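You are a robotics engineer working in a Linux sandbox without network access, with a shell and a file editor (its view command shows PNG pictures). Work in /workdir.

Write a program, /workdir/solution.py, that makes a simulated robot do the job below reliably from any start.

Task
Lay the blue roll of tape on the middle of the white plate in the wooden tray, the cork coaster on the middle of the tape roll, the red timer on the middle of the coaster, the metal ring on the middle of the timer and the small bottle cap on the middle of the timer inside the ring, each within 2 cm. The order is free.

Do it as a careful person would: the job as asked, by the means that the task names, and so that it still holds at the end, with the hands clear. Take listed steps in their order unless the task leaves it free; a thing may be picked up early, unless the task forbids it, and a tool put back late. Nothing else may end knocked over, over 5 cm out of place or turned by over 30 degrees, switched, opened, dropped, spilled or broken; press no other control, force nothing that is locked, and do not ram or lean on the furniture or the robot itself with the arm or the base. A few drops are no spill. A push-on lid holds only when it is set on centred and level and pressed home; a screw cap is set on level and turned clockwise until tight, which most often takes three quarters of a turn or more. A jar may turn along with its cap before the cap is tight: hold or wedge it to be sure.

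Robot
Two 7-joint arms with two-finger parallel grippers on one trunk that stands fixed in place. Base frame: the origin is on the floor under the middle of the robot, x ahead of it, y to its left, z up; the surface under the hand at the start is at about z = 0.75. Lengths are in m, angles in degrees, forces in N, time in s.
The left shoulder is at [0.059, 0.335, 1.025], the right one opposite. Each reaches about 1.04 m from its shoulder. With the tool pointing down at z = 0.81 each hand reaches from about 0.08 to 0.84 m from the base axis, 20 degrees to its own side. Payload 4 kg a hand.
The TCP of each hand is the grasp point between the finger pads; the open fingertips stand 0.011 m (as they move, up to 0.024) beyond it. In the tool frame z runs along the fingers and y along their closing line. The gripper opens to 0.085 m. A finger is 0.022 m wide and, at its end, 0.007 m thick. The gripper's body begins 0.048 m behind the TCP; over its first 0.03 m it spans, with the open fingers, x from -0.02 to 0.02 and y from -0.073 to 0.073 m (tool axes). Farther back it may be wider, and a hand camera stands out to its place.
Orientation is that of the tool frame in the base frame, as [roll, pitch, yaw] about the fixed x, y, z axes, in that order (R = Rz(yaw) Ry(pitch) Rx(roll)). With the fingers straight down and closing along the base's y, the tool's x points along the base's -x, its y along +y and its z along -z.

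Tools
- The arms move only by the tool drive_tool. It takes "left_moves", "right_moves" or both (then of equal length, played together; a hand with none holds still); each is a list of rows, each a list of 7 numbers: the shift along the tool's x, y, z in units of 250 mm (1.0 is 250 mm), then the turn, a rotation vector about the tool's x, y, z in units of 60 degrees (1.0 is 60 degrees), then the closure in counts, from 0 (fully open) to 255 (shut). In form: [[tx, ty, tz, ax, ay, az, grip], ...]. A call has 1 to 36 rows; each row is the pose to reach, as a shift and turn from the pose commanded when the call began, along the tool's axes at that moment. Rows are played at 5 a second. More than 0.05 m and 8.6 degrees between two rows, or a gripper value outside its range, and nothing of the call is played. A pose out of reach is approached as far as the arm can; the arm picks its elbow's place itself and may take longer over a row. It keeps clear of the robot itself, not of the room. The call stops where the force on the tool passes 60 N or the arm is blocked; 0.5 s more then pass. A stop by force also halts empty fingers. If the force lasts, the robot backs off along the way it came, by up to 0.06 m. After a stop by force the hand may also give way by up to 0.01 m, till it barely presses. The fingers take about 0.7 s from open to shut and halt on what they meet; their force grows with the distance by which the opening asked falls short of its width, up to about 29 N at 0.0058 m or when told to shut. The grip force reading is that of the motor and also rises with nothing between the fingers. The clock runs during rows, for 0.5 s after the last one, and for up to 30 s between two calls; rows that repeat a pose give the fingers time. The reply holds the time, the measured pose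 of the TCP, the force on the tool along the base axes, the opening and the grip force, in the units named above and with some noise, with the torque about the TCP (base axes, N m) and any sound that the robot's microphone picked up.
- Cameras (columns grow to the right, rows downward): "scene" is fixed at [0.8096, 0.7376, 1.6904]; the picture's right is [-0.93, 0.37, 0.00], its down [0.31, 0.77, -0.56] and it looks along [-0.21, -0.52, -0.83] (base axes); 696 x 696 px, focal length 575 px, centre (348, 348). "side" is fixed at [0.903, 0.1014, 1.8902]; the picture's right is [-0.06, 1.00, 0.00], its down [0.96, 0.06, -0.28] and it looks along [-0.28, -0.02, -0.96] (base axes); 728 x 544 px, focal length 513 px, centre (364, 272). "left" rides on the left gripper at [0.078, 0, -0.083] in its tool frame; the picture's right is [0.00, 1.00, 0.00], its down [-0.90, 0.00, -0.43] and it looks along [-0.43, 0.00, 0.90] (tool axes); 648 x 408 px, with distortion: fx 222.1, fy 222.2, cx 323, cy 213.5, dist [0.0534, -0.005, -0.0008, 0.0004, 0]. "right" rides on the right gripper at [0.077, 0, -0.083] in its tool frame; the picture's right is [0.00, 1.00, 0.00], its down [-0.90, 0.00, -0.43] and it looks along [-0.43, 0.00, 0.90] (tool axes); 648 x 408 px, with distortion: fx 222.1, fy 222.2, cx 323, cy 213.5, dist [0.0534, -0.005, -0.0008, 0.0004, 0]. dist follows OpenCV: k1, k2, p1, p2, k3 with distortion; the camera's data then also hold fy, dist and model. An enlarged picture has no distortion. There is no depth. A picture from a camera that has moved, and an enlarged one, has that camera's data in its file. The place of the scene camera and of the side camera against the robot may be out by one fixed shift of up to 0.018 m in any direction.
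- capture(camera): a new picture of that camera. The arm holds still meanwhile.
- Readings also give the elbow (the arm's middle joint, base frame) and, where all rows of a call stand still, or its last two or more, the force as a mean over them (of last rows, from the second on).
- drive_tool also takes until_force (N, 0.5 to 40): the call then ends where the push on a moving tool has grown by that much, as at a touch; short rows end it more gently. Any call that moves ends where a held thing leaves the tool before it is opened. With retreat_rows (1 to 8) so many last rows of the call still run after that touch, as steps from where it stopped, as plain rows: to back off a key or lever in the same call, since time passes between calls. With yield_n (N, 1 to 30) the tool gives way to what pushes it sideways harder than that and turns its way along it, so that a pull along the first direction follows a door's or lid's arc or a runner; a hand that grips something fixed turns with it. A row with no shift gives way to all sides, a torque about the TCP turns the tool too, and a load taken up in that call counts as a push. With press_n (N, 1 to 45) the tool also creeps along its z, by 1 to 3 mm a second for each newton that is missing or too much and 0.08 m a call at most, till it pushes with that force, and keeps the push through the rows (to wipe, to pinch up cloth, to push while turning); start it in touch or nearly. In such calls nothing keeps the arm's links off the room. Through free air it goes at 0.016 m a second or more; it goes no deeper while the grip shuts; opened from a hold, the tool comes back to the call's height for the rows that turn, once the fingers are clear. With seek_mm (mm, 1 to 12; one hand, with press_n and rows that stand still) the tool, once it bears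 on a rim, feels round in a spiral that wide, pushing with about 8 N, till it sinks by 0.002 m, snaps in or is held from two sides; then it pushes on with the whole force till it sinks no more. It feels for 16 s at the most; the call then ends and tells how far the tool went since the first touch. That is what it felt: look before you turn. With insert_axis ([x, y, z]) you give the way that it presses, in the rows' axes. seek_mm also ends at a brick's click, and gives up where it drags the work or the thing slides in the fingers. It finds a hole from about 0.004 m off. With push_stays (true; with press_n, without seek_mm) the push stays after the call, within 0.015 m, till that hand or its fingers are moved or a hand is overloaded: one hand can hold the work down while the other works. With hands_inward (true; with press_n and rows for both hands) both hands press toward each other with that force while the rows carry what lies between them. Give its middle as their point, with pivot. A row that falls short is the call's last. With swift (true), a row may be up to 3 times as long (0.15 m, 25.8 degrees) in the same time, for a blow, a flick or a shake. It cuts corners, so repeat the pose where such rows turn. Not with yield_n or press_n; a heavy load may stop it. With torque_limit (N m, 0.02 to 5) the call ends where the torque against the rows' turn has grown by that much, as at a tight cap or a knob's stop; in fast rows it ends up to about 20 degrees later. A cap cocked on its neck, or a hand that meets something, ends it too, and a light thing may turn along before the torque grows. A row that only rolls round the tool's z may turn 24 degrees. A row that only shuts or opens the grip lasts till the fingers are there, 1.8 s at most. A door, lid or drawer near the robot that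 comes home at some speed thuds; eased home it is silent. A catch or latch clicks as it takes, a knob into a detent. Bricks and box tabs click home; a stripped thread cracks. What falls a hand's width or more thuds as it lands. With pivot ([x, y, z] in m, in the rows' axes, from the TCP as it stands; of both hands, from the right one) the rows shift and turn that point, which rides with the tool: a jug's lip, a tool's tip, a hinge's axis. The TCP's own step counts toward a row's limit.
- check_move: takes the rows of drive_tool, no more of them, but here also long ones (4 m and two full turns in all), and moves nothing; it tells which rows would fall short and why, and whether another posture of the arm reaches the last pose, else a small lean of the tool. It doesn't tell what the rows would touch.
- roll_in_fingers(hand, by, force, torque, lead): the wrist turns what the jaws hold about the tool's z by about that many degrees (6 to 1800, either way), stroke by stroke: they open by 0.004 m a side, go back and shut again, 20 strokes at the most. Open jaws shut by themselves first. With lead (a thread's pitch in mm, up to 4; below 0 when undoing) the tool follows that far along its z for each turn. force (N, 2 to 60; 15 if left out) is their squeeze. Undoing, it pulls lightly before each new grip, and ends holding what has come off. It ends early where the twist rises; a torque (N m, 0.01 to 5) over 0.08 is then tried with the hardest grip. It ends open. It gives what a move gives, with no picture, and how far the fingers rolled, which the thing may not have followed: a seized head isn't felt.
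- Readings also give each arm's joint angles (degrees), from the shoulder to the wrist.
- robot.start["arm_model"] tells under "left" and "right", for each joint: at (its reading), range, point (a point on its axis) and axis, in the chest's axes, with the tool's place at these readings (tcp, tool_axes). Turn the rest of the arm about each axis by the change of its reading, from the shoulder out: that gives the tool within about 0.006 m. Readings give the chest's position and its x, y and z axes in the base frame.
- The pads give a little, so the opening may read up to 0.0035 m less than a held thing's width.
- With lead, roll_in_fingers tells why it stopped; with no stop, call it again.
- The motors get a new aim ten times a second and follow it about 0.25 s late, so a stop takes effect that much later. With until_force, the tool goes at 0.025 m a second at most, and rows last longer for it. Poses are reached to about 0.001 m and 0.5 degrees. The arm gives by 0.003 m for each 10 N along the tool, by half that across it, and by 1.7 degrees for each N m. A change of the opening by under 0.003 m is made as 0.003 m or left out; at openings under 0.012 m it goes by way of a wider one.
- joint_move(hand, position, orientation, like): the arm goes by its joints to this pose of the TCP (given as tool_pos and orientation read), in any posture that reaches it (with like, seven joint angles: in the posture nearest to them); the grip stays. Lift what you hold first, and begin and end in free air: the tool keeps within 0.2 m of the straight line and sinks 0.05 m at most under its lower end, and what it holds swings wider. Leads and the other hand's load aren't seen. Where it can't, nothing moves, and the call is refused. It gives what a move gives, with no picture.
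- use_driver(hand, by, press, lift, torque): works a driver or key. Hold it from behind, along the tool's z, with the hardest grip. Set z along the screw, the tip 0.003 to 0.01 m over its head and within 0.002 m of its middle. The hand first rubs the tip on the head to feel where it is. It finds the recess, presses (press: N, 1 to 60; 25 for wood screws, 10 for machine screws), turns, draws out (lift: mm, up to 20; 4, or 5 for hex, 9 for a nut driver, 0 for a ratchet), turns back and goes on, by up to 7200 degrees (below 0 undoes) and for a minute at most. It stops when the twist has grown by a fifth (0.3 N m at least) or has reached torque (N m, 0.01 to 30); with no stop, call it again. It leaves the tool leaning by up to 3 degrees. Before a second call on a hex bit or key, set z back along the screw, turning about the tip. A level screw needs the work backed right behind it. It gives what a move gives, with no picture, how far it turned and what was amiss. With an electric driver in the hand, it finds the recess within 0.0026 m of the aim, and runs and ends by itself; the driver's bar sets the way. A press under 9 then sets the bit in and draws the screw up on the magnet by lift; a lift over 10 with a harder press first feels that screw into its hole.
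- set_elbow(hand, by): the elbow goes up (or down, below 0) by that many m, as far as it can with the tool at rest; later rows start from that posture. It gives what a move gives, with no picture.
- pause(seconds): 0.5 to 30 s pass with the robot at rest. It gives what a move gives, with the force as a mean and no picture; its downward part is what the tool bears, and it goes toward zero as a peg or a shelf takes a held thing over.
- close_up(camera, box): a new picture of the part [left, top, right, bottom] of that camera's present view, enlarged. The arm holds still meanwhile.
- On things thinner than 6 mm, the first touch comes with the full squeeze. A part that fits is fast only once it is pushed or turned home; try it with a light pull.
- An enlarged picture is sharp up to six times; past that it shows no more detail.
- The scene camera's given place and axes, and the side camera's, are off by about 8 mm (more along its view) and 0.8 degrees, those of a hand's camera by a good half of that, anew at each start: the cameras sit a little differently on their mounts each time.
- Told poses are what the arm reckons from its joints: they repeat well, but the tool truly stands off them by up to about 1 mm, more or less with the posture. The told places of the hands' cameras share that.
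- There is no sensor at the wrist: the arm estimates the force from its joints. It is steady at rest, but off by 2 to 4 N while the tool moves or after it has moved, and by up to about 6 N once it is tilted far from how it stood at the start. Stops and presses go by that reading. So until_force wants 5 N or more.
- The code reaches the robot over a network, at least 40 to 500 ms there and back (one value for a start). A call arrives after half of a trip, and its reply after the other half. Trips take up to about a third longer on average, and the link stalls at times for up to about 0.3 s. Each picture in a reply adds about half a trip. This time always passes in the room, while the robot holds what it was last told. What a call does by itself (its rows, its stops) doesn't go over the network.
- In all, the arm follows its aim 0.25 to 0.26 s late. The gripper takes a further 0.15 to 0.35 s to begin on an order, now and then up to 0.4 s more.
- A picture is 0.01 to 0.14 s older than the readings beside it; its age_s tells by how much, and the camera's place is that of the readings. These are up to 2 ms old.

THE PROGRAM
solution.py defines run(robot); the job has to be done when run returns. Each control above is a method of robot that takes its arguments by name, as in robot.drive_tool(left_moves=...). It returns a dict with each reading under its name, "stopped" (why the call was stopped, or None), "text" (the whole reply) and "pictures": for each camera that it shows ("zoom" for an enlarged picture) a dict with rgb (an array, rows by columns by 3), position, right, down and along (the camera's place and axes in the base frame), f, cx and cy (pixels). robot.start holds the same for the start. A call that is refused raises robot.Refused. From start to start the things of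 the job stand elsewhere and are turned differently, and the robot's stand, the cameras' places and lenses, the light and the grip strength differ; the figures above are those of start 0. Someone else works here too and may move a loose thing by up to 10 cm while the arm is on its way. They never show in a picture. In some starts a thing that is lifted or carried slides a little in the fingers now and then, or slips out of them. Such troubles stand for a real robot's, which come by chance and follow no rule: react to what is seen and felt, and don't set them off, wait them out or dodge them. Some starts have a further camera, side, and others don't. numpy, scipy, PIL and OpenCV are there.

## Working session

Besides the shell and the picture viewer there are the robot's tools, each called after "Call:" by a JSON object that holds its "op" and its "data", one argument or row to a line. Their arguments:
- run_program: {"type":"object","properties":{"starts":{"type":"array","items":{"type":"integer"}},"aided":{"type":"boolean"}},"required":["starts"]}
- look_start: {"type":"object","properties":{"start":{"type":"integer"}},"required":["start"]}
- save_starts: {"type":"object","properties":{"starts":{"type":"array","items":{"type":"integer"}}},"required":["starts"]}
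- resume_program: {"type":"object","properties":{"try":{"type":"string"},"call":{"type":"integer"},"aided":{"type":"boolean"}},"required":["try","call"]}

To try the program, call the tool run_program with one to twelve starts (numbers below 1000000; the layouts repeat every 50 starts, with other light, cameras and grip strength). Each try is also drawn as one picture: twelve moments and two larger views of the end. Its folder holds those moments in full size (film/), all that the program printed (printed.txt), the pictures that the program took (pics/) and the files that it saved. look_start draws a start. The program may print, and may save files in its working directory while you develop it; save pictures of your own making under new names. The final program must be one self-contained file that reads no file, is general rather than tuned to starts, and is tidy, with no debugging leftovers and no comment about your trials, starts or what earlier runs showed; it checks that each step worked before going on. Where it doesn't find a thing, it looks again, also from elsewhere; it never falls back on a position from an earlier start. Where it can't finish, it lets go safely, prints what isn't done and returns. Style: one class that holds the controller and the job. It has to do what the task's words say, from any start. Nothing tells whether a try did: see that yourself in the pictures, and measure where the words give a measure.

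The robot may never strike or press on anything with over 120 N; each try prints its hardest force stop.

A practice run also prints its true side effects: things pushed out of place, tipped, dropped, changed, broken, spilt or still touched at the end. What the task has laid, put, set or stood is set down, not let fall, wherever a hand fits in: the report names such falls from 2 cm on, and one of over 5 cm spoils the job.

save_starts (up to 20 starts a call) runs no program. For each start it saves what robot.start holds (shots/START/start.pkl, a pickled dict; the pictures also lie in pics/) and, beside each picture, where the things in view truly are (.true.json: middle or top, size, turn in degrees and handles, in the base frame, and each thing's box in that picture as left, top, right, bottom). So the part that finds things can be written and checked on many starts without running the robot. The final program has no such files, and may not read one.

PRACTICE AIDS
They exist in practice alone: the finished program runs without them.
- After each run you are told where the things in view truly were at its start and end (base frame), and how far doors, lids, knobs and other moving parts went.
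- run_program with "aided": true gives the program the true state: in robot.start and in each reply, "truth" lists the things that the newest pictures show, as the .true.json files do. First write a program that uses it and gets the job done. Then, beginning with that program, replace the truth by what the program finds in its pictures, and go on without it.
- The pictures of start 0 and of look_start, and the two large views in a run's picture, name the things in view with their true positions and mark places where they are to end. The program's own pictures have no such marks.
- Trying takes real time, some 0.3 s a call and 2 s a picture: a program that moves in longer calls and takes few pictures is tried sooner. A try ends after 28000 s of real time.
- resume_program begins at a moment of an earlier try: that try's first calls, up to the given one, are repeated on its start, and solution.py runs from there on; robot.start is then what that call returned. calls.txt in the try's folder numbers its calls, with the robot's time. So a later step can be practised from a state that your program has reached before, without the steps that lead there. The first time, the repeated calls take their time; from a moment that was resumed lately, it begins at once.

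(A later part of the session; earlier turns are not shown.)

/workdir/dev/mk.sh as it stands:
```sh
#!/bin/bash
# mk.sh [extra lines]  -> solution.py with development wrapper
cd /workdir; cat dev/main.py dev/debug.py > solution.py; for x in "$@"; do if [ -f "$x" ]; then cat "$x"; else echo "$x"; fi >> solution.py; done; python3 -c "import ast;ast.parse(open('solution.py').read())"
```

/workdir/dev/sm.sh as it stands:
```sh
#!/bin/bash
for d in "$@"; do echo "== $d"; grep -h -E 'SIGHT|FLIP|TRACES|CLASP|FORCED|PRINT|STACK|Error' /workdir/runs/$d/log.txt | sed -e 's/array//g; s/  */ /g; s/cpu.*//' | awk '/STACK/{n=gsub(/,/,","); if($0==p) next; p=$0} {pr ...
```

```bash
cd /workdir; sed -n 920,1360p dev/main.py
```

```text
                across = max(-SIDES[hand] * start[1] for hand in hands)
                cost = pick_cost + place_cost + abs(lean - jaws.lean) / 15 + 2 * alike + max(across, 0) / 0.05
                if abs(pick - place) < 160:
                    options.append((cost, grip._replace(pick=pick, place=place)))
        return min(options, key=lambda option: option[0])[1] if options else None

    def plan_clasp(self, name, middle, axis):
        """The best clasp on a thing that lies any way; None if there is none."""
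        options, tried = [], self.tried_at(middle, name, Clasp)
        way, steep = (axis, 0.75) if JAWS[name].aside else (UP, 0.45)
        level = self.level(name, middle)
        for (point, line, width), play in product(closing_lines(name, middle, axis), (0.022, 0.01)):
            opening, down = min(width + play, OPEN), unit(line[2] * line - UP)
            body = np.vstack([hand_points(opening), *gripper_parts(width)])
            for lean, depth in product(range(-40, 61, 10), (0.008, 0.003, -0.001, -0.005)):
                axes = np.column_stack([np.cross(line, down), line, down]) @ stance(0, 0).T @ stance(0, lean)
                position = point + (depth - fingertip(width)) * axes[:, 2]
                points = position + body @ axes.T
                if -way @ axes[:, 2] < steep or (points[:, 2] - self.floor(points) < margin(body)).any():
                    continue
                if (room := (self.clearance(points, name, level) - margin(body)).min()) < 0:
                    continue
                cost, landing = best_landing(name, (middle - position) @ axes, axis @ axes, body)
                cost += lean_cost(lean) + 2 * abs(line[2]) + (max(0.012 - room, 0) - depth - play) / 0.005
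                for hand in SIDES if landing else ():
                    turn = (heading_of(axes) - self.bearing(hand, middle) + 180) % 360 - 180
                    if abs(turn) < 125 and (strain := self.strain({hand: (position, axes)})) < 0:
                        alike = sum(hand in old.hands and old.pose[1][:, 1] @ line > 0.9 for old in tried)
                        awkward = (turn / 90) ** 2 + max(strain + 0.03, 0) / 0.02 + max(-SIDES[hand] * middle[1], 0) / 0.1
                        options.append((cost + awkward + 3 * alike,
                                        Clasp(name, [hand], width, opening, (position, axes), way, landing)))
        return min(options, key=lambda option: option[0])[1] if options else None

    def landing_pose(self, clasp, spot):
        """The pose in which the clasped thing is set down on spot, with the least turn; None if there is none."""
        (hand,), (lean, offset), now = clasp.hands, clasp.landing, heading_of(clasp.pose[1])
        for heading in sorted(self.bearing(hand, spot) + np.arange(-90, 91, 15), key=lambda heading: abs(heading - now)):
            axes = stance(heading, lean)
            pose = spot + axes @ stance(0, lean).T @ offset, axes
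            if self.strain({hand: pose}) < -0.01 and self.room([pose], hand_points(OPEN), clasp.name, TABLE) > 0.015:
                return pose if abs(heading - now) < 160 else None
        return None

    def free_spots(self, name, near):
        """Spots on the table with room for the thing, the nearest first."""
        known = cv2.convexHull(np.float32([point[:2] for point in self.ground]))
        spots = level_grid(TABLE_MIDDLE, (TABLE_SPAN / 0.03).astype(int), 0.03).reshape(-1, 3)
        edge, gap = THINGS[name].radius * rays(16), 0.02 if name == 'coaster' else 0.04
        for spot in spots[np.argsort(apart(spots, near))]:
            on_table = cv2.pointPolygonTest(known, spot[:2].tolist(), True) > 0.025 and self.beyond_tray(spot) > 0
            if on_table and self.clearance(spot + edge, name, TABLE).min() > gap:
                yield spot

    def is_handy(self, name, spot):
        """Whether the thing could be taken to the stack from anywhere close around spot."""
        goal = at_height(self.at['plate'], stack_level(name))
        return all(self.plan(name, spot + nudge, goal) for nudge in 0.012 * rays(4))

    # ------------------------------------------------------------ handling

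    def locate(self, hands, name, near, span, sure=0.45):
        """Where the hands' cameras show the thing close to near; None if they don't."""
        spots = [spot for hand in hands if (spot := self.measure(self.view(hand), name, near, span, sure)) is not None]
        return np.mean(spots, axis=0) if spots else None

    def has_moved(self, hands, name):
        """Looks at the thing and its neighbours; gives how far it is from where it was, or None if it isn't seen."""
        views = [self.view(hand) for hand in hands]
        self.note(views[0], [other for other in self.at if other != name and other not in self.stack])
        spots = [spot for view in views if (spot := self.spy(view, name)) is not None]
        if not spots:
            return None
        before, self.at[name] = self.at[name], np.mean(spots, axis=0)
        return apart(self.at[name], before)

    def hover(self, poses, name, opening):
        """Takes the hands to poses over the thing; tells whether it is still there."""
        self.travel(poses, opening)
        moved = self.has_moved(poses, name)
        if moved is None:
            self.lose(name, self.at[name])
        return moved is not None and moved < 0.01

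    def pick(self, grip, goal):
        """Takes hold of the thing; False if that has to be planned anew."""
        name, jaws = grip.name, JAWS[grip.name]
        self.tried.append((grip, self.at[name]))
        if not self.hover(hold(grip, self.at[name] + HOVER * UP, grip.pick), name, jaws.opening):
            return False
        spot = self.at[name]
        route = [hold(grip, place + lift * UP, heading) for place, lift, heading in
                 ((spot, 0, grip.pick), (spot, HOVER, grip.pick), (goal, 0.05, grip.place), (goal, 0, grip.place))]
        if not self.can_follow(route):
            return False
        self.move(route[1], step=0.01)
        if self.move(route[0], step=0.01, until_force=8):
            self.shift(grip.hands, 0.002 * UP)
        if (self.has_moved(grip.hands, name) or 0) > 0.005:
            return False
        if max(self.aim[hand][0][2] - route[0][hand][0][2] for hand in grip.hands) > THINGS[name].height / 2:
            return False
        if name == 'coaster':
            self.move(hold(grip, spot, grip.pick, PINCH), step=0.003)
            self.take(grip)
            self.carry(spot + 0.018 * UP, grip.pick, step=0.004)
            self.drift(grip.pick)
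        else:
            self.set_jaws(*grip.hands, jaws.width - 0.012)
            self.take(grip)
        return True

    def take(self, grip):
        self.held = grip
        self.stack = [layer for layer in self.stack if layer != grip.name]
        self.check_hold()

    def check_hold(self):
        """Raises a setback if the fingers don't stand as wide as the held thing."""
        if any(abs(self.reading[hand + '_grip_width'] - self.held.width) > 0.006 for hand in self.held.hands):
            raise Setback(f'the {self.held.name} is not in the fingers')

    def carry(self, spot, heading, **options):
        """Moves the held thing, as it was gripped, to spot."""
        touched = self.move(hold(self.held, spot, heading, PINCH), **options)
        self.check_hold()
        return touched

    def held_at(self, heading):
        """Where the held thing is, if it hasn't shifted in the grip."""
        poses = hold(self.held, np.zeros(3), heading, PINCH)
        return np.mean([self.pose(hand)[0] - poses[hand][0] for hand in poses], axis=0)

    def drift(self, heading):
        """How far the held thing is seen from where the grip should have it; the coaster has to be seen."""
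        expected, pinched = self.held_at(heading), self.held.name == 'coaster'
        spot = self.locate(self.held.hands, self.held.name, expected, 0.012, sure=0.38 if pinched else 0.45)
        if spot is None and pinched:
            raise Setback('the coaster is not seen level between the hands')
        return np.zeros(3) if spot is None else spot - expected

    def target(self, name):
        """Where the thing is to go on the stack; the ring has to pass over the cap."""
        seat = self.seat(name)
        if name != 'ring':
            return seat
        inward = seat - self.at['cap']
        return self.at['cap'] + inward * min(0.5, 0.001 / max(np.linalg.norm(inward), 1e-6))

    def see_top(self, hands, span):
        """Measures the top of the stack anew; tells whether it was seen."""
        top = self.stack[-1]
        spot = self.locate(hands, top, self.at[top], span)
        if spot is not None:
            if apart(spot, self.at[top]) > 0.01:
                self.shift_stack(spot - self.at[top])
            self.at[top] = spot
        return spot is not None

    def cruise(self, spot):
        """The height at which a carried thing clears the tray's walls and what stands at spot."""
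        tops = [at[2] + THINGS[name].height for name, at in self.at.items()
                if name != self.held.name and apart(at, spot) < 0.2]
        return max([TRAY_TOP, *tops]) + 0.022

    def bring(self, spot, heading, from_heading):
        """Lifts the held thing and carries it to above spot."""
        here = self.held_at(from_heading)
        if here[2] < self.cruise(here) - 0.005:
            self.carry(at_height(here, self.cruise(here)), from_heading, step=0.02)
        self.carry(at_height(spot, self.cruise(spot)), heading, step=0.025)

    def lower(self, spot, heading):
        """Lowers the held thing onto spot; gives how far above it the touch came, or None without one."""
        hands = self.held.hands
        if self.held.name == 'coaster':
            if self.carry(spot + 0.001 * UP, heading, step=0.004, until_force=7):
                self.shift(hands, 0.001 * UP)
            return self.held_at(heading)[2] - spot[2]
        before = 0
        for _ in range(4):
            if not self.carry(spot - 0.007 * UP, heading, step=0.001, until_force=5):
                return None
            early = self.held_at(heading)[2] - spot[2]
            if early < 0.003 or abs(early - before) < 0.0015:
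                break
            before = early
            self.shift(hands, 0.003 * UP)
        return early

    def release(self):
        grip, self.held = self.held, None
        if grip.name == 'coaster':
            self.move({hand: (self.aim[hand][0] - side * (SPREAD - PINCH) * self.aim[hand][1][:, 1], self.aim[hand][1])
                       for hand, side in grip.hands.items()}, step=0.003)
        else:
            self.set_jaws(*grip.hands, JAWS[grip.name].opening)
        self.rise(grip.hands)

    def set_down(self, heading, spot=None):
        """Sets the held thing down on spot, or on the stack, and opens only once its support is felt."""
        name, hands = self.held.name, self.held.hands
        for _ in range(3):
            goal = self.target(name) if spot is None else spot
            if not self.carry(goal + 0.02 * UP, heading, step=0.01, until_force=7):
                drift = self.drift(heading)
                self.carry(goal - drift + 0.02 * UP, heading, step=0.005)
                early = self.lower(goal - drift, heading)
                if early is not None and early < (0.008 if name == 'ring' and spot is None else 0.016):
                    self.at[name] = goal
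                    return self.release()
            self.shift(hands, 0.025 * UP, step=0.01)
            if spot is None and not self.see_top(hands, 0.012):
                break
        raise Setback(f'the {name} found no proper support')

    def transfer(self, name):
        """Lays the thing on the stack; False if there is no grip for that."""
        for _ in range(8):
            if name not in self.at:
                self.find(name)
                continue
            goal = self.target(name)
            grip = self.plan(name, self.at[name], goal)
            if grip is None:
                return False
            if self.pick(grip, goal):
                break
        else:
            raise Setback(f'the {name} could not be gripped')
        try:
            self.bring(goal - 0.07 * stance(grip.place, 0)[:, 0], grip.place, grip.pick)
            if not self.see_top(grip.hands, 0.12):
                raise Setback(f'the {self.stack[-1]} is not where it was')
            self.bring(self.target(name), grip.place, grip.place)
            self.set_down(grip.place)
        except Setback:
            self.put_back()
            raise
        self.stack.append(name)
        return True

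    def put_back(self):
        """After a setback, returns a thing that is still held to where it came from."""
        if self.held:
            self.check_hold()
            origin = self.at[self.held.name]
            self.bring(origin, self.held.pick, heading_of(self.aim[next(iter(self.held.hands))][1]))
            self.set_down(self.held.pick, origin)

    def let_go(self):
        """Frees the hands wherever they are: lowers what they still hold till it touches, opens and rises."""
        if self.held:
            hands = self.held.hands
            here = np.mean([self.aim[hand][0] for hand in hands], axis=0)
            self.lose(self.held.name, here)
            if all(self.reading[hand + '_grip_width'] > self.held.width - 0.006 for hand in hands):
                self.shift(hands, (TABLE - here[2]) * UP, step=0.005, until_force=6)
            self.release()
        self.rest(self.busy)

    def relocate(self, name, middle, axis, suits):
        """Takes a thing, however it lies, to the nearest free spot that suits; gives its new axis, or None if there is no way.

        If it is out of reach for a square grip, it is gripped a little askew.
        """
        clasp = self.plan_clasp(name, middle, axis) or self.plan_clasp(name, middle, unit(axis - [0.2, 0, 0]))
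        radius, view = THINGS[name].radius, None
        for spot in self.free_spots(name, middle) if clasp else ():
            if apart(spot, middle) > 2 * radius + 0.05 and (landing := self.landing_pose(clasp, spot)) and suits(name, spot):
                if view is None or apart(view['position'], spot) > 0.15:
                    view = self.look_at(spot, 0.3)
                if is_bare(view, spot, radius + 0.01):
                    break
        else:
            return None
        (hand,), (position, axes) = clasp.hands, clasp.pose
        self.tried.append((clasp, middle))
        self.travel({hand: (position + 0.035 * clasp.way + (HOVER - 0.035) * UP, axes)}, clasp.opening)
        if not self.can_follow([{hand: (p + lift * UP, frame)} for (p, frame), lift in
                                ((clasp.pose, 0), (clasp.pose, HOVER), (landing, HOVER), (landing, 0))]):
            raise Setback(f'the arm cannot follow the way planned for the {name}')
        if self.move({hand: (position + 0.035 * clasp.way, axes)}, step=0.01, until_force=8) or \
                self.move({hand: (position, axes)}, step=0.003, until_force=7):
            self.shift([hand], 0.002 * clasp.way)
        if np.linalg.norm(self.aim[hand][0] - position) > 0.012:
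            self.shift([hand], 0.02 * clasp.way)
            raise Setback(f'something is in the way to the {name}')
        self.set_jaws(hand, clasp.width - 0.012)
        self.take(clasp)
        cruise = max(self.cruise(middle), self.cruise(spot))
        self.shift([hand], max(cruise - middle[2] + half_height(THINGS[name], axis), 0.02) * UP, step=0.015)
        for lift in (cruise - TABLE, 0.02):
            self.move({hand: (landing[0] + lift * UP, landing[1])}, step=0.02)
        self.move({hand: (landing[0] - 0.015 * UP, landing[1])}, step=0.001, until_force=5)
        self.release()
        self.at[name] = spot
        return landing[1] @ axes.T @ axis

    def right_cap(self):
        """Turns the cap back over if it lies open side up: first onto its edge, and from there onto its rim."""
        spot = self.at['cap']
        view = self.look_at(spot, 0.2)
        seen = self.measure(view, 'cap', spot, 0.02)
        if seen is None or not is_hollow(view, seen):
            return
        self.turnovers += 1
        top = self.relocate('cap', seen + THINGS['cap'].height / 2 * UP, -UP, self.is_handy)
        if top is not None:
            score, middle, axis = self.sight('cap', self.at['cap'], 0.05)
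            if score < 0.33 or axis is UP or self.relocate('cap', middle, axis * np.sign(axis @ top), self.is_handy) is None:
                self.lose('cap', middle)

    def find(self, name):
        """Looks for a missing thing, and stands it on the table unless it lies flat."""
        found = self.track(name) if name in LOOKS and name in self.lost else None
        if found is None:
            self.search([name])
        elif found[1] is UP:
            self.at[name] = found[0] - THINGS[name].height / 2 * UP
        elif self.relocate(name, *found, self.is_handy) is None:
            raise Setback(f'the {name} lies where it cannot be gripped')
        if name not in self.at:
            raise Setback(f'the {name} was not found')
        if name == 'cap' and self.turnovers < 2:
            self.right_cap()

    def plan_slide(self, start, goal):
        """The hand, its offset from the coaster and its axes for drawing it from start to goal; None if there is none."""
        swept = [p + THINGS['coaster'].radius * rays(16) for p in np.linspace(start, goal, 20)]
        gaps = [self.clearance(edge, 'coaster', TABLE).min() for edge in swept]
        if min(gaps) < min(0.008, gaps[0] - 0.001):
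            return None
        body, options = hand_points(SLIDE_OPENING), []
        for hand, lean, heading in product(SIDES, (0, -10, 10, 20), range(-90, 91, 30)):
            axes = stance(heading, lean)
            offset = (THINGS['coaster'].height + 0.011 * abs(axes[2, 0])) * UP - fingertip(SLIDE_OPENING) * axes[:, 2]
            way = np.linspace(start, goal, 8) + offset
            if max(self.stretch({hand: (p, axes)}) for p in way) < 0:
                room = self.room([(p, axes) for p in way], body, 'coaster', TABLE)
                cost = abs(lean) / 10 + abs(heading - self.bearing(hand, start)) / 90 + max(0.025 - room, 0) / 0.005
                if room > 0.005:
                    options.append((cost + apart(start, self.shoulder[hand]), hand, offset, axes))
        return min(options, key=lambda option: option[0])[1:] if options else None

    def slide_coaster(self, goal):
        """Draws the coaster along the table under the fingertips; it lags behind them, so this takes several strokes."""
        for _ in range(12):
            start = self.at.get('coaster', goal)
            plan = self.plan_slide(start, goal)
            if apart(start, goal) < 0.012 or plan is None:
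                return
            hand, offset, axes = plan
            if not self.hover({hand: (start + offset + HOVER * UP, axes)}, 'coaster', SLIDE_OPENING):
                continue
            stroke = (goal - start) * min(1, 0.07 / apart(start, goal))
            first = self.at['coaster'] + offset - 0.2 * stroke
            if self.move({hand: (first + 0.006 * UP, axes)}, step=0.01, until_force=8):
                continue
            if (self.has_moved([hand], 'coaster') or 0) < 0.01:
                self.shift([hand], -0.01 * UP, step=0.001, until_force=5)
                path = [{hand: (self.aim[hand][0] + share * stroke, axes)} for share in np.linspace(0, 1, 8)]
                self.reading.update(self.robot.drive_tool(**self.rows(path), press_n=7))
                self.aim[hand] = self.pose(hand)
                self.shift([hand], HOVER * UP)
                self.has_moved([hand], 'coaster')

    def set_aside(self, name, suits):
        """Moves a thing that lies flat to the nearest free spot that suits; False if there is no way."""
        here = self.at[name]
        if name != 'coaster':
            score, middle, axis = self.sight(name, here + THINGS[name].height / 2 * UP, 0.02)
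            if score > 0.33:
                return self.relocate(name, middle, axis, suits) is not None
            self.lose(name, here)
            return True
        for spot in self.free_spots(name, here) if here[2] == TABLE else ():
            if suits(name, spot) and self.plan_slide(here, spot):
                self.slide_coaster(spot)
                return True
        return False

    def make_room(self, name):
        """For a thing that cannot be taken to the stack from where it lies: moves it, or else a neighbour."""
        here = self.at[name]

        def suits(moved, spot):
            return apart(spot, here) > (0.03 if moved == name else 0.25) and self.is_handy(moved, spot)

        loose = [other for other in self.at if other not in (name, *self.stack) and apart(self.at[other], here) < 0.25]
        for moved in [name, *sorted(loose, key=lambda other: apart(self.at[other], here))]:
            if self.set_aside(moved, suits):
                return
        raise Setback(f'there is no way to grip the {name}')

    # ------------------------------------------------------------ the job

    def advance(self):
        """Checks the stack and does the next step; False once it is complete."""
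        self.inspect()
        for name in self.lost:
            if name not in self.at:
                self.find(name)
                return True
        name = self.stack[-1]
        if self.lies_well(name):
            if self.stack == ORDER:
                return False
            name = ORDER[len(self.stack)]
        if name == self.stack[-1] == 'ring' or not self.transfer(name):
            self.make_room(name)
        return True

    def attempt(self, step):
        """Runs a step; after a setback, frees the hands and gives None."""
        try:
            return step()
        except (Setback, self.robot.Refused) as trouble:
            print('Setback:', trouble)
        try:
            self.let_go()
        except (Setback, self.robot.Refused) as trouble:
            print('While letting go:', trouble)
        return None

    def work(self):
        for _ in range(2):
            if not self.ground:
                self.attempt(self.survey)
        setbacks = 0
        for _ in range(36 if self.ground else 0):
            going = self.attempt(self.advance)
            setbacks += going is None
            if going is False or setbacks > 8:
                break
        self.attempt(lambda: self.rest(self.busy))
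        undone = [name for name in ORDER if name not in self.stack or not self.lies_well(name, TOLERANCE)]
        print('Not done: ' + ', '.join(undone) if undone else 'The stack is complete.')


def run(robot):
    Stacker(robot).work()
```

```bash
cd /workdir; cat dev/debug.py; cat dev/ed.py; ls runs
```

```text
# ======================================================== development only
import pickle, traceback, time, builtins
np.set_printoptions(precision=4, suppress=True, linewidth=200)
LOG = open('log.txt', 'w')
def log(*a): builtins.print(*a, file=LOG, flush=True)
def print(*a): builtins.print(*a); log('PRINT', *a)
TN = {'tape': 'masking tape', 'coaster': 'coaster', 'timer': 'kitchen timer', 'cap': 'lid', 'ring': 'napkin ring', 'plate': 'side plate_top'}
DZ = {'tape': -.0125, 'coaster': -.003, 'timer': -.017, 'cap': -.0065, 'ring': -.014, 'plate': -.006}
class Spy:
    def __init__(s, r): s._r = r; s.start = r.start; s.Refused = r.Refused; s.T = {}; s.n = 0; s.take(r.start)
    def take(s, rep):
        for x in rep.get('truth') or []:
            k = x['name'] + ('_top' if 'top' in x else '')
            if k in TN.values() or k in ('dial', 'wooden tray_top'): s.T[k] = x
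        return rep
    def true(s, n):
        t = s.T.get(TN[n])
        return None if t is None else np.array(t.get('centre', t.get('top'))) + UP * DZ[n]
    def __getattr__(s, k):
        def f(**kw):
            s.n += 1; rep = s.take(getattr(s._r, k)(**kw))
            if k == 'check_move' and 'every row is in reach' not in rep['text']: log('   CHECK', rep['text'][:400], list(rep))
            elif k not in ('capture', 'check_move'):
                extra = [l for l in rep['text'].splitlines() if not l.startswith(('left_', 'right_', 'clock', 'chest', 'stopped')) and 'joints allow' not in l]
                hs = [h for h in SIDES if h + '_moves' in kw or kw.get('hand') == h]
                who = [f.name for f in traceback.extract_stack()[-5:-1] if f.name not in ('move', 'f', 'g')][-2:]
                log(f"  #{s.n} {rep['clock']:.0f}", '/'.join(who), *[f"{h[0]} {rep[h+'_tool_pos']} J{[round(a) for a in rep[h+'_joint angles']]} F{rep[h+'_ft_force']} w{rep[h+'_grip_width']}" for h in hs], (rep['stopped'] or '')[:120], extra or '')
            return rep
        return f
_seek, _bare = seek, is_bare
def seek(*a): r = _seek(*a); log('     seek %.2f' % r[0], r[1], r[2]); return r
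def is_bare(*a): r = _bare(*a); log('     bare', r, a[1]); return r
class Dev(Stacker):
    CHEAT = False
    nview = 0
    def view(s, camera):
        v = super().view(camera); s.nview += 1; v['id'] = s.nview
        v['who'] = '/'.join(f.name for f in traceback.extract_stack()[-4:-1] if f.name[0] != '<' and f.name != 'g')
        d = {k: x for k, x in v.items() if k != 'tints'}
        d.update(camera=camera, T={n: s.robot.true(n) for n in TN}, tilt={n: s.robot.T.get(TN[n], {}).get('tilt') for n in TN}, at=dict(s.at), held=s.held and s.held.name, stack=list(s.stack),
                 pose=s.pose(camera) if camera in SIDES else None, width=s.reading.get(camera + '_grip_width'))
        if isinstance(s.held, Grip) and s.robot.true(s.held.name) is not None:
            h = next(iter(s.held.hands)); ax = s.pose(h)[1]; hd = np.degrees(np.arctan2(ax[0, 1], -ax[1, 1]))
            log('   HELD', s.held.name, ((s.robot.true(s.held.name) - s.held_at(hd)) @ (stance(hd, 0) * [1, -1, -1]) * 1e3).round(1), 'tilt', d['tilt'][s.held.name])
        pickle.dump(d, open(f'v{s.nview:03d}.pkl', 'wb'))
        return v
    def measure(s, view, name, near, span, sure=0.45):
        got = super().measure(view, name, near, span, sure)
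        score, spot = scan(view, THINGS[name], near, span); spot, share, grown, _ = fit(view, THINGS[name], spot)
        t = s.robot.true(name); e = None if t is None else (spot - t) * 1e3
        if ('note' not in ''.join(f.name for f in traceback.extract_stack()[-4:])) or (got is not None and (t is None or apart(got, t) > .005)):
            log(f"     v{view['id']} {view['who']} {name} {'ok' if got is not None else 'NO'} sc {score:.2f} sh {share:.2f} gr {grown*1e3:.1f}", spot.round(4) if e is None else 'err %.1f %.1f %.1f' % tuple(e), 'tilt', s.robot.T.get(TN[name], {}).get('tilt'))
        if s.CHEAT and t is not None and np.max(span) < .13 and name != 'plate':
            ok = np.all(np.abs(t - near)[:2] < span + .003) and abs(t[2] - near[2]) < .012
            if ok != (got is not None) or (ok and apart(got, t) > .004):
                if ok and apart(t, view['position']) > .15 and got is None: return None
                log('     CHEAT', name, ok); return at_height(t, near[2]) if ok else None
        return got
    def calibrate(s, hand):
        super().calibrate(hand); t = s.robot.true('plate')
        log('CAL', hand, s.mount[hand][:3] * 1e3, np.degrees(s.mount[hand][3:]), None if t is None else (s.at['plate'] - t) * 1e3)
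    def survey(s):
        super().survey(); log('SURVEY', s.at, 'tray', s.tray[0], np.degrees(np.arctan2(s.tray[1][1, 0], s.tray[1][0, 0])))
    def pick(s, grip, goal):
        log('PICK', grip.name, grip.hands, grip.lean, round(grip.pick), round(grip.place), s.at[grip.name], goal); return super().pick(grip, goal)
    def sight(s, name, near, span):
        r = super().sight(name, near, span); t = s.robot.true(name)
        if t is not None: t = t - UP * DZ[name]
        log('SIGHT', name, near.round(2), round(span, 2), '-> %.2f' % r[0], r[1].round(3), r[2].round(2), 'true', t, s.robot.T.get(TN[name], {}).get('tilt'), 'err', None if t is None else (1e3 * (r[1] - r[2] * .014 * (name == 'timer') - t)).round(0)); return r
    def traces(s, name):
        r = super().traces(name); t = s.robot.true(name); log('TRACES', name, [round(1e3 * apart(x, t)) for x in r]); return r
    def plan_clasp(s, name, middle, axis):
        c = super().plan_clasp(name, middle, axis)
        if c: A = c.pose[1]; log('CLASP', name, c.hands, c.width, c.opening, 'head %.0f lean %.0f roll %.0f' % (heading_of(A), np.degrees(np.arctan2(A[2,0], -A[2,2])), np.degrees(np.arcsin(A[2,1]))), c.pose[0], 'land', c.landing)
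        else: log('CLASP none', name, middle, axis)
        return c
    DROP = {}
    def bring(s, spot, heading, from_heading):
        name = s.held.name; here = s.held_at(from_heading)
        if s.DROP.get(name) and apart(here, spot) > .1:
            kind = s.DROP[name].pop(0); rng = np.random.default_rng(s.robot.n + int(here[0] * 1e4))
            a, b = at_height(here, s.cruise(here)), at_height(spot, s.cruise(spot))
            line = np.linspace(a, at_height(s.at['plate'], b[2]), 400); R = THINGS[name].radius
            if kind == 'wall': k = np.argmin(np.abs(s.beyond_tray(line) + .006 - rng.uniform(-.9, .9) * R))
            elif kind == 'in': k = np.argmin(np.abs(apart(line, s.at['plate']) - rng.uniform(.03, .12)))
            elif kind == 'table': k = np.argmin(np.abs(apart(line, a) - rng.uniform(0, .06)))
            elif kind == 'top': k = np.argmin(np.abs(apart(line, s.at['plate']) - rng.uniform(.005, .045)))
            s.carry(a, from_heading, step=.02); hd = from_heading + (heading - from_heading) * k / 400
            if kind != 'wall': line[k, 2] = b[2]
            s.carry(line[k], hd, step=.025)
            h = next(iter(s.held.hands)); s.set_jaws(h, JAWS[name].opening); s.shift([h], .03 * UP); s.set_jaws(h, .006)
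            log('FORCED', name, kind, line[k]); s.check_hold()
        super().bring(spot, heading, from_heading)
    def right_cap(s):
        log('FLIP begin', s.robot.T['lid'].get('tilt')); super().right_cap(); log('FLIP end')
    def lower(s, spot, heading):
        e = super().lower(spot, heading); log('   early', e); return e
    def drift(s, heading):
        d = super().drift(heading); log('   drift', d * 1e3); return d
    def inspect(s):
        super().inspect(); log('STACK', s.stack, [round(float(apart(s.at[n], s.seat(n))) * 1e3, 1) for n in s.stack[1:]], 'cpu %.0f' % time.process_time())
def run(robot):
    s = Dev(Spy(robot))
    try: s.work(); log('FLIP final', {n: s.robot.T.get(TN[n], {}).get('tilt') for n in TN})
    except Exception: log(traceback.format_exc()); raise
class Ed:
    def __init__(s,f='main.py'): s.f=f; s.t=open(f).read()
    def rep(s,a,b,n=1):
        assert s.t.count(a)>=1 and (n==0 or s.t.count(a)==n),(s.t.count(a),a[:80]); s.t=s.t.replace(a,b)
    def between(s,a,b,new):
        i=s.t.index(a); j=s.t.index(b,i+1); s.t=s.t[:i]+new+s.t[j:]
    def save(s): open(s.f,'w').write(s.t)
003_start0
004_start0
005_start0
006_start0
007_start0
008_start1
008_start14
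008_start17
008_start2
008_start5
008_start9
009_start17
009_start21
009_start22
009_start9
010_start1
010_start13
010_start14
010_start24
010_start32
010_start37
010_start6
010_start8
011_start10
011_start2
011_start3
011_start4
011_start5
011_start7
012_start11
012_start12
012_start4
012_start5
013_start11
013_start12
013_start15
013_start4
014_start16
014_start18
014_start19
014_start20
014_start21
014_start24
014_start32
014_start37
015_start22
015_start23
015_start25
015_start26
016_start15
016_start27
016_start28
016_start29
017_start27
017_start29
017_start30
017_start31
018_start30
018_start31
019_start28
019_start31
020_start31
020_start33
020_start34
020_start35
020_start36
020_start38
020_start39
020_start81
021_start28
021_start33
```

```bash
cd /workdir/dev; cp main.py main_v6.py; ./mk.sh "Dev.DROP={'cap':['wall','table','wall']}"; tail -3 ../solution.py
```

```text
    try: s.work(); log('FLIP final', {n: s.robot.T.get(TN[n], {}).get('tilt') for n in TN})
    except Exception: log(traceback.format_exc()); raise
Dev.DROP={'cap':['wall','table','wall']}
```

Call:
{"op": "run_program", "data": {
  "starts": [67,71,72,83],
  "aided": true
}}

```text
start 67: the program ran to its end; ended at 892 s after 463 calls; force stops 0; side effects: water bottle/cap was dropped, not set down; picture: runs/022_start67/film.png
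truly, at the start (base frame, m): masking tape middle [0.604, 0.442, 0.762], turned 77.0 degrees; side plate top [0.775, 0.0, 0.765], turned -90.0 degrees; coaster middle [0.475, 0.057, 0.753], turned -17.0 degrees; kitchen timer middle [0.549, -0.317, 0.767], turned -120.0 degrees; coaster top [0.475, 0.057, 0.756], turned -17.0 degrees; napkin ring middle [0.529, 0.307, 0.764], turned -161.0 degrees; dial middle [0.549, -0.317, 0.798], turned to 0.0 degrees (shut 0.0, open 355.0); lid middle [0.815, 0.35, 0.756], turned -90.0 degrees; side plate middle [0.775, 0.0, 0.769], turned -90.0 degrees; wooden tray middle [0.775, 0.0, 0.781], turned -90.0 degrees
truly, at the end (base frame, m): masking tape middle [0.774, 0.001, 0.778], turned 56.0 degrees; side plate top [0.775, 0.0, 0.765], turned -90.0 degrees; coaster middle [0.775, 0.001, 0.793], turned -21.0 degrees; kitchen timer middle [0.775, 0.0, 0.813], turned -62.0 degrees; coaster top [0.775, 0.001, 0.796], turned -21.0 degrees; napkin ring middle [0.777, 0.0, 0.872], turned -168.0 degrees; dial middle [0.775, 0.0, 0.844], turned to 0.0 degrees (shut 0.0, open 355.0); lid middle [0.776, 0.0, 0.865], turned 179.0 degrees
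truly, parts that move: dial turns from 0 (shut) to 355 (open) degrees: 0 at the start, 0 to 1.6 on the way, 0 at the end; box end flap turns from 0 (shut) to 90 (open) degrees: 0 at the start, 0 to 0 on the way, 0 at the end; rear dust flap turns from 0 (shut) to 120 (open) degrees: 1.5 at the start, 1.5 to 1.5 on the way, 1.5 at the end
Setback: the timer found no proper support
Setback: the cap is not in the fingers
Setback: stopped in row 14 (left hand): the held thing left the tool; the commanded pose is now the measured one
Setback: the cap is not in the fingers
Setback: the cap is not in the fingers
The stack is complete.

start 71: the program ran to its end; ended at 724 s after 356 calls; force stops 0; side effects: water bottle/cap was dropped, not set down; picture: runs/022_start71/film.png
truly, at the start (base frame, m): masking tape middle [0.529, 0.176, 0.762], turned 179.0 degrees; side plate top [0.73, -0.124, 0.765], turned -90.0 degrees; coaster middle [0.438, -0.509, 0.753], turned -69.0 degrees; kitchen timer middle [0.556, -0.517, 0.767], turned 88.0 degrees; coaster top [0.438, -0.509, 0.756], turned -69.0 degrees; napkin ring middle [0.399, -0.07, 0.764], turned 161.0 degrees; dial middle [0.556, -0.517, 0.798], turned to 0.0 degrees (shut 0.0, open 355.0); lid middle [0.77, 0.226, 0.756], turned -90.0 degrees; marker pen middle [0.817, -0.453, 0.759], turned -110.0 degrees; side plate middle [0.73, -0.124, 0.769], turned -90.0 degrees; marker cap middle [0.866, -0.469, 0.758], turned -110.0 degrees; wooden tray middle [0.73, -0.124, 0.781], turned -90.0 degrees
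truly, at the end (base frame, m): masking tape middle [0.728, -0.123, 0.778], turned 163.0 degrees; coaster middle [0.731, -0.123, 0.793], turned -77.0 degrees; kitchen timer middle [0.729, -0.125, 0.813], turned 125.0 degrees; napkin ring middle [0.729, -0.126, 0.872], turned -176.0 degrees; dial middle [0.729, -0.125, 0.844], turned to 0.3 degrees (shut 0.0, open 355.0); lid middle [0.729, -0.124, 0.865], turned -70.0 degrees
truly, parts that move: dial turns from 0 (shut) to 355 (open) degrees: 0 at the start, 0 to 0.3 on the way, 0.3 at the end; box end flap turns from 0 (shut) to 90 (open) degrees: 0 at the start, 0 to 0 on the way, 0 at the end
Setback: the cap is not in the fingers
Setback: the cap is not in the fingers
Setback: the cap is not in the fingers
The stack is complete.

start 72: the program ran to its end; ended at 780 s after 419 calls; force stops 0; side effects: none; picture: runs/022_start72/film.png
truly, at the start (base frame, m): masking tape middle [0.407, 0.296, 0.762], turned 31.0 degrees; side plate top [0.68, -0.112, 0.765], turned -90.0 degrees; coaster middle [0.342, -0.213, 0.753], turned 100.0 degrees; kitchen timer middle [0.363, -0.387, 0.767], turned 68.0 degrees; coaster top [0.342, -0.213, 0.756], turned 100.0 degrees; napkin ring middle [0.42, 0.065, 0.764], turned -123.0 degrees; dial middle [0.363, -0.387, 0.798], turned to 0.0 degrees (shut 0.0, open 355.0); lid middle [0.72, 0.238, 0.756], turned -90.0 degrees; side plate middle [0.68, -0.112, 0.769], turned -90.0 degrees; wooden tray middle [0.68, -0.112, 0.781], turned -90.0 degrees; marker pen middle [0.767, -0.453, 0.759], turned -110.0 degrees
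truly, at the end (base frame, m): masking tape middle [0.678, -0.112, 0.778], turned 63.0 degrees; side plate top [0.68, -0.112, 0.765], turned -90.0 degrees; coaster middle [0.679, -0.112, 0.793], turned 162.0 degrees; kitchen timer middle [0.681, -0.112, 0.813], turned 97.0 degrees; coaster top [0.679, -0.112, 0.796], turned 162.0 degrees; napkin ring middle [0.681, -0.112, 0.872], turned -92.0 degrees; dial middle [0.681, -0.112, 0.844], turned to 0.5 degrees (shut 0.0, open 355.0); lid middle [0.681, -0.112, 0.865], turned 16.0 degrees
truly, parts that move: dial turns from 0 (shut) to 355 (open) degrees: 0 at the start, 0 to 0.5 on the way, 0.5 at the end; box end flap turns from 0 (shut) to 90 (open) degrees: 0 at the start, 0 to 0 on the way, 0 at the end
Setback: the cap is not in the fingers
Setback: the cap is not in the fingers
Setback: the cap is not in the fingers
The stack is complete.

start 83: the program ran to its end; ended at 923 s after 433 calls; force stops 0; side effects: none; picture: runs/022_start83/film.png
truly, at the start (base frame, m): masking tape middle [0.556, 0.515, 0.762], turned -77.0 degrees; side plate top [0.73, -0.094, 0.765], turned -90.0 degrees; coaster middle [0.401, -0.215, 0.753], turned -132.0 degrees; kitchen timer middle [0.486, -0.48, 0.767], turned -41.0 degrees; coaster top [0.401, -0.215, 0.756], turned -132.0 degrees; napkin ring middle [0.393, 0.084, 0.764], turned 65.0 degrees; dial middle [0.486, -0.48, 0.798], turned to 0.0 degrees (shut 0.0, open 355.0); lid middle [0.77, 0.256, 0.756], turned -90.0 degrees
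truly, at the end (base frame, m): masking tape middle [0.728, -0.094, 0.778], turned -115.0 degrees; coaster middle [0.728, -0.093, 0.793], turned -149.0 degrees; kitchen timer middle [0.725, -0.093, 0.813], turned -3.0 degrees; napkin ring middle [0.725, -0.093, 0.872], turned 109.0 degrees; dial middle [0.725, -0.093, 0.844], turned to 0.2 degrees (shut 0.0, open 355.0); lid middle [0.725, -0.093, 0.865], turned -161.0 degrees
truly, parts that move: dial turns from 0 (shut) to 355 (open) degrees: 0 at the start, 0 to 0.2 on the way, 0.2 at the end; box end flap turns from 0 (shut) to 90 (open) degrees: 0 at the start, 0 to 0 on the way, 0 at the end
Setback: the cap is not in the fingers
Setback: the cap is not in the fingers
Setback: stopped in row 9 (left hand): the held thing left the tool; the commanded pose is now the measured one
Setback: stopped in row 13 (left hand): the held thing left the tool; the commanded pose is now the measured one
Setback: the cap is not in the fingers
The stack is complete.
```

```bash
cd /workdir/dev; ./sm.sh 022_start67 022_start71 022_start72 022_start83 | cut -c1-150 | grep -v '^STACK' | head -120
```

```text
== 022_start67
PRINT Setback: the timer found no proper support
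TRACES timer [385, 722]
SIGHT timer [0.48 0.06 0.78] 0.07 -> -0.20 [0.495 0.027 0.755] [-0.48 0.31 -0.82] true [ 0.55 -0.318 0.767] 0 err [-48. 341. -0.]
SIGHT timer [0.63 0.4 0.78] 0.07 -> -0.20 [0.647 0.367 0.755] [-0.48 0.31 -0.82] true [ 0.55 -0.318 0.767] 0 err [104. 681. -0.]
SIGHT timer [ 0.55 -0.32 0.84] 0.2 -> 1.00 [ 0.55 -0.318 0.781] [0. 0. 1.] true [ 0.55 -0.318 0.767] 0 err [ 0. -0. 0.]
FORCED cap wall [0.799 0.2191 0.8515]
PRINT Setback: the cap is not in the fingers
TRACES cap [2, 255, 174, 284, 604, 343, 562]
SIGHT cap [0.8 0.18 0.78] 0.06 -> 1.00 [0.799 0.174 0.766] [0. 0. 1.] true [0.8 0.174 0.765] 180 err [-1. 0. 0.]
FLIP begin 180
CLASP cap ['left'] 0.032 0.054 head 30 lean 50 roll 0 [0.7809 0.1632 0.7835] land (-35, ([0.016 , 0. , 0.0394]))
PRINT Setback: stopped in row 14 (left hand): the held thing left the tool; the commanded pose is now the measured one
TRACES cap [3, 260, 177, 319, 647, 398, 592]
SIGHT cap [0.86 0.18 0.78] 0.06 -> 1.00 [0.855 0.178 0.766] [0. 0. 1.] true [0.856 0.177 0.765] 180 err [-1. 1. 0.]
FLIP begin 180
CLASP none cap [0.8553 0.1782 0.7655] [-0. -0. -1.]
CLASP cap ['left'] 0.032 0.054 head 30 lean 40 roll -6 [0.8407 0.1675 0.7868] land (-35, ([ 0.016 , -0. , 0.0394]))
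SIGHT cap [0.69 0.3 0.75] 0.05 -> 0.62 [0.689 0.305 0.765] [-0.04 1. 0.02] true [0.691 0.304 0.766] 90 err [-2. 1. -1.]
CLASP cap ['left'] 0.032 0.054 head -87 lean -10 roll 2 [0.6901 0.3026 0.78 ] land (45, ([-0.0106, -0. , 0.0253]))
FLIP end
FORCED cap table [0.686 0.3942 0.8805]
PRINT Setback: the cap is not in the fingers
TRACES cap [64, 128, 486, 394, 732]
SIGHT cap [0.63 0.4 0.78] 0.06 -> 1.00 [0.69 0.389 0.756] [0. 0. 1.] true [0.691 0.39 0.756] 0 err [-1. -1. 0.]
FORCED cap wall [0.7279 0.2162 0.8547]
PRINT Setback: the cap is not in the fingers
TRACES cap [2, 265, 197, 251, 594, 275, 530]
SIGHT cap [0.73 0.17 0.78] 0.06 -> 1.00 [0.727 0.17 0.766] [0. 0. 1.] true [0.728 0.17 0.765] 180 err [-1. -0. 0.]
PRINT The stack is complete.
FLIP final {'tape': 0, 'coaster': 0, 'timer': 0, 'cap': 180, 'ring': 2, 'plate': None}
== 022_start71
FORCED cap wall [0.7547 0.0884 0.8524]
PRINT Setback: the cap is not in the fingers
TRACES cap [5, 251, 221, 196, 232, 299, 587, 622]
SIGHT cap [0.76 0.02 0.78] 0.06 -> 1.00 [0.756 0.025 0.766] [0. 0. 1.] true [0.756 0.025 0.765] 0 err [0. 0. 0.]
FLIP begin 0
FLIP end
FORCED cap table [0.7538 0.0166 0.8805]
PRINT Setback: the cap is not in the fingers
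TRACES cap [6, 210, 258, 207, 232, 304, 576, 611]
SIGHT cap [0.76 0.01 0.78] 0.06 -> 1.00 [0.754 0.015 0.766] [0. 0. 1.] true [0.754 0.014 0.765] 0 err [0. 1. 0.]
FLIP begin 0
FLIP end
FORCED cap wall [0.754 0.0149 0.8805]
PRINT Setback: the cap is not in the fingers
TRACES cap [4, 208, 261, 209, 238, 303, 575, 611]
SIGHT cap [0.76 0.01 0.78] 0.06 -> 1.00 [0.757 0.013 0.766] [0. 0. 1.] true [0.756 0.012 0.765] 0 err [1. 1. 0.]
FLIP begin 0
FLIP end
PRINT The stack is complete.
FLIP final {'tape': 0, 'coaster': 0, 'timer': 0, 'cap': 0, 'ring': 1, 'plate': None}
== 022_start72
FORCED cap wall [0.7049 0.1025 0.8519]
PRINT Setback: the cap is not in the fingers
TRACES cap [5, 309, 167, 365, 466, 582, 583]
SIGHT cap [0.7 0.08 0.78] 0.06 -> 1.00 [0.705 0.073 0.766] [0. 0. 1.] true [0.704 0.073 0.765] 180 err [ 1. -0. 0.]
FLIP begin 180
CLASP cap ['left'] 0.032 0.054 head -135 lean -30 roll -0 [0.6957 0.0636 0.7862] land (55, ([-0.0196, -0. , 0.0302]))
SIGHT cap [0.69 0.18 0.75] 0.05 -> 0.61 [0.692 0.182 0.764] [-0. -1. 0.] true [0.692 0.183 0.766] 90 err [-0. -1. -2.]
CLASP cap ['left'] 0.032 0.054 head -90 lean -10 roll -0 [0.6915 0.1798 0.7787] land (45, ([-0.0106, 0. , 0.025 ]))
FLIP end
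FORCED cap table [0.6391 0.1884 0.8805]
PRINT Setback: the cap is not in the fingers
TRACES cap [8, 179, 141, 233, 451, 457, 602, 613]
SIGHT cap [0.59 0.16 0.78] 0.06 -> 1.00 [0.599 0.155 0.756] [0. 0. 1.] true [0.599 0.156 0.756] 180 err [ 0. -1. 0.]
FLIP begin 180
CLASP cap ['left'] 0.032 0.054 head 60 lean -30 roll 0 [0.6054 0.1659 0.7772] land (55, ([-0.0196, 0. , 0.0302]))
SIGHT cap [0.6 0.24 0.75] 0.05 -> 0.60 [0.597 0.24 0.765] [0.94 0.33 0.01] true [0.598 0.24 0.766] 89 err [-1. -0. -1.]
CLASP cap ['left'] 0.032 0.054 head 19 lean -20 roll 4 [0.6015 0.2426 0.7791] land (35, ([-0.0086, 0. , 0.0267]))
FLIP end
FORCED cap wall [0.5669 0.1151 0.8447]
PRINT Setback: the cap is not in the fingers
TRACES cap [16, 38, 169, 192, 226, 399, 405, 552]
SIGHT cap [0.58 0.12 0.78] 0.06 -> 0.64 [0.565 0.116 0.802] [-0.13 0.15 0.98] true [0.565 0.116 0.806] 0 err [ 0. -0. -4.]
CLASP cap ['left'] 0.032 0.054 head -1 lean 20 roll 9 [0.5604 0.1181 0.8163] land (0, ([ 0. , -0. , 0.0248]))
PRINT The stack is complete.
FLIP final {'tape': 0, 'coaster': 0, 'timer': 0, 'cap': 0, 'ring': 0, 'plate': None}
== 022_start83
FORCED cap wall [0.7535 0.115 0.8526]
PRINT Setback: the cap is not in the fingers
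TRACES cap [5, 191, 699, 438, 772, 801, 527, 448, 618]
SIGHT cap [0.76 0.06 0.78] 0.06 -> 1.00 [0.755 0.06 0.766] [0. 0. 1.] true [0.756 0.061 0.765] 0 err [-1. -1. 0.]
FLIP begin 0
FLIP end
FORCED cap table [0.7464 0.0062 0.8805]
PRINT Setback: the cap is not in the fingers
TRACES cap [4, 196, 443, 700, 442, 771, 804, 613, 531]
SIGHT cap [0.76 0.05 0.78] 0.06 -> 1.00 [0.754 0.055 0.766] [0. 0. 1.] true [0.754 0.056 0.765] 180 err [-0. -1. 0.]
FLIP begin 180
CLASP cap ['left'] 0.032 0.054 head 15 lean 50 roll 0 [0.7326 0.0497 0.7835] land (-35, ([ 0.016 , -0. , 0.0394]))
SIGHT cap [0.69 0.21 0.75] 0.05 -> 0.62 [0.69 0.21 0.764] [0.24 0.97 0.03] true [0.691 0.209 0.766] 90 err [-1. 1. -2.]
CLASP cap ['left'] 0.032 0.054 head -104 lean -10 roll 1 [0.6893 0.2072 0.7786] land (45, ([-0.0106, 0. , 0.0253]))
PRINT Setback: stopped in row 9 (left hand): the held thing left the tool; the commanded pose is now the measured one
TRACES cap [4, 117, 580, 313, 648, 673, 402, 476, 691]
SIGHT cap [0.69 0.16 0.78] 0.06 -> 1.00 [0.686 0.167 0.756] [0. 0. 1.] true [0.686 0.168 0.756] 180 err [-0. -1. 0.]
FLIP begin 180
CLASP cap ['left'] 0.032 0.054 head -60 lean 50 roll -0 [0.6752 0.186 0.7745] land (-35, ([0.016 , 0. , 0.0394]))
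PRINT Setback: stopped in row 13 (left hand): the held thing left the tool; the commanded pose is now the measured one
TRACES cap [6, 119, 551, 286, 618, 644, 374, 483, 707]
SIGHT cap [0.67 0.18 0.78] 0.06 -> 1.00 [0.665 0.189 0.756] [0. 0. 1.] true [0.666 0.19 0.756] 180 err [-1. -1. 0.]
FORCED cap wall [0.6796 0.127 0.8441]
PRINT Setback: the cap is not in the fingers
TRACES cap [7, 152, 596, 348, 669, 702, 439, 441, 652]
SIGHT cap [0.68 0.14 0.78] 0.06 -> 0.53 [0.678 0.125 0.808] [0.11 0.41 0.9 ] true [0.679 0.129 0.818] 180 err [ -1. -4. -10.]
CLASP cap ['left'] 0.032 0.054 head 2 lean 0 roll 24 [0.6782 0.1338 0.8267] land (5, ([-0.0017, 0. , 0.027 ]))
PRINT The stack is complete.
FLIP final {'tape': 0, 'coaster': 0, 'timer': 0, 'cap': 180, 'ring': 0, 'plate': None}
```

```bash
cd /workdir/runs/022_start67; n=$(grep -n 'timer found no proper' log.txt | head -1 | cut -d: -f1); m=$(grep -n 'PICK timer' log.txt | head -1 | cut -d: -f1); sed -n "${m},${n}p" log.txt | cut -c1-220
```

```text
PICK timer {'right': 0} 25 2 25 [ 0.5492 -0.3172  0.75  ] [0.7733 0.0015 0.796 ]
  #101 206 rise/shift l [0.7254, 0.0235, 0.9502] J[26, 54, 4, 41, -4, 71, 2] F[0.0, 0.3, 0.1] w0.0851  
  #102 212 travel/rest l [0.3996, 0.5198, 1.03] J[-15, 12, 18, 96, -4, 72, 34] F[-0.5, -0.8, -0.2] w0.0851  
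  #103 215 hover/travel r [0.5451, -0.3174, 0.9502] J[-15, 17, -20, 114, 14, 26, -12] F[-3.0, -0.4, -1.0] w0.0851  
  #104 217 hover/travel r [0.5454, -0.3168, 0.8812] J[-8, 24, -11, 119, 20, 13, -19] F[-2.2, -0.3, -0.1] w0.0851  
     v35 pick/hover/has_moved timer ok sc 0.92 sh 1.00 gr 0.5 err 0.2 -0.3 0.0 tilt 0
  #107 218 pick/pick r [0.5458, -0.3178, 0.8816] J[-8, 24, -12, 119, 20, 13, -18] F[-2.2, 0.2, -0.5] w0.0851  
  #108 223 pick/pick r [0.545, -0.317, 0.7809] J[4, 37, 4, 124, 21, -7, -21] F[0.6, -2.4, -0.4] w0.0851  
     v36 pick/pick/has_moved timer ok sc 0.92 sh 0.91 gr 0.5 err 0.8 -1.3 0.0 tilt 0
  #110 226 pick/set_jaws r [0.5451, -0.3171, 0.7813] J[4, 37, 4, 124, 21, -7, -21] F[0.4, -2.5, 0.0] w0.0619  
  #111 228 bring/carry r [0.5453, -0.3168, 0.8651] J[-5, 26, -8, 121, 21, 10, -19] F[-1.8, -1.6, -0.7] w0.0616  
  #112 233 bring/carry r [0.7077, -0.0303, 0.865] J[16, 50, -18, 72, 22, 36, -14] F[-2.3, -1.0, -1.9] w0.0616  
   HELD timer [  0.3   0.7 -25. ] tilt 0
     v37 transfer/see_top/locate coaster ok sc 0.86 sh 0.84 gr -0.7 err 0.3 -2.1 0.0 tilt 0
  #114 235 bring/carry r [0.7714, -0.0033, 0.866] J[18, 59, -18, 51, 21, 47, -10] F[-2.5, -1.2, -0.7] w0.0612  
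  #115 237 set_down/carry r [0.7721, -0.0024, 0.856] J[18, 60, -18, 52, 21, 45, -10] F[-1.9, -0.3, -0.4] w0.0612 stopped in row 4 (right hand): the force on the tool changed by as much as was asked; the commanded pose no
  #116 238 set_down/shift r [0.7725, -0.0022, 0.8805] J[18, 58, -18, 50, 20, 48, -9] F[-0.5, -0.1, -3.0] w0.0612  
   HELD timer [  0.   -0.4 -28.5] tilt 0
     v38 set_down/see_top/locate coaster ok sc 0.61 sh 0.57 gr -0.2 err 0.5 -0.8 0.0 tilt 0
  #118 241 set_down/carry r [0.772, -0.0009, 0.856] J[18, 60, -18, 52, 21, 45, -10] F[-1.2, -1.4, -1.1] w0.0612 stopped in row 5 (right hand): the force on the tool changed by as much as was asked; the commanded pose now
  #119 243 set_down/shift r [0.7717, -0.0011, 0.881] J[18, 58, -18, 50, 20, 48, -9] F[-2.0, -0.8, -2.5] w0.0612  
   HELD timer [  1.1   0.1 -29. ] tilt 0
     v39 set_down/see_top/locate coaster ok sc 0.62 sh 0.57 gr -0.1 err -0.4 -0.6 0.0 tilt 0
  #121 245 set_down/carry r [0.7722, -0.0009, 0.856] J[18, 60, -17, 52, 20, 45, -10] F[-1.9, -1.2, -0.6] w0.0612 stopped in row 5 (right hand): the force on the tool changed by as much as was asked; the commanded pose no
  #122 247 set_down/shift r [0.7723, -0.0002, 0.881] J[18, 58, -18, 50, 20, 48, -9] F[-2.2, -1.2, -2.0] w0.0612  
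   HELD timer [  0.2  -0.5 -29. ] tilt 0
     v40 set_down/see_top/locate coaster ok sc 0.62 sh 0.57 gr -0.2 err 0.1 -0.6 0.0 tilt 0
  #124 253 bring/carry r [0.5464, -0.3178, 0.864] J[-5, 26, -8, 120, 19, 9, -17] F[-1.0, 0.5, -0.8] w0.0612  
  #125 256 set_down/carry r [0.5468, -0.3189, 0.8101] J[1, 33, 0, 123, 20, -2, -18] F[-1.1, -1.2, 0.0] w0.0612 stopped in row 8 (right hand): the force on the tool changed by as much as was asked; the commanded pose now 
  #126 258 set_down/shift r [0.5465, -0.3185, 0.835] J[-2, 30, -3, 122, 20, 4, -18] F[-1.3, -0.4, -1.2] w0.0612  
  #127 260 set_down/carry r [0.5459, -0.3186, 0.8103] J[1, 33, 0, 123, 19, -1, -18] F[-2.2, -1.3, -0.7] w0.0612 stopped in row 4 (right hand): the force on the tool changed by as much as was asked; the commanded pose now
  #128 262 set_down/shift r [0.5461, -0.3183, 0.835] J[-1, 29, -3, 122, 19, 4, -18] F[-1.4, -1.4, -1.2] w0.0612  
  #129 264 set_down/carry r [0.5463, -0.3187, 0.8102] J[0, 33, 0, 123, 19, -1, -18] F[-2.4, -1.3, 1.8] w0.0612 stopped in row 4 (right hand): the force on the tool changed by as much as was asked; the commanded pose now 
  #130 266 set_down/shift r [0.5468, -0.3184, 0.8349] J[-3, 30, -5, 122, 19, 4, -17] F[-0.9, -2.1, -2.4] w0.0612  
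PRINT Setback: the timer found no proper support
```

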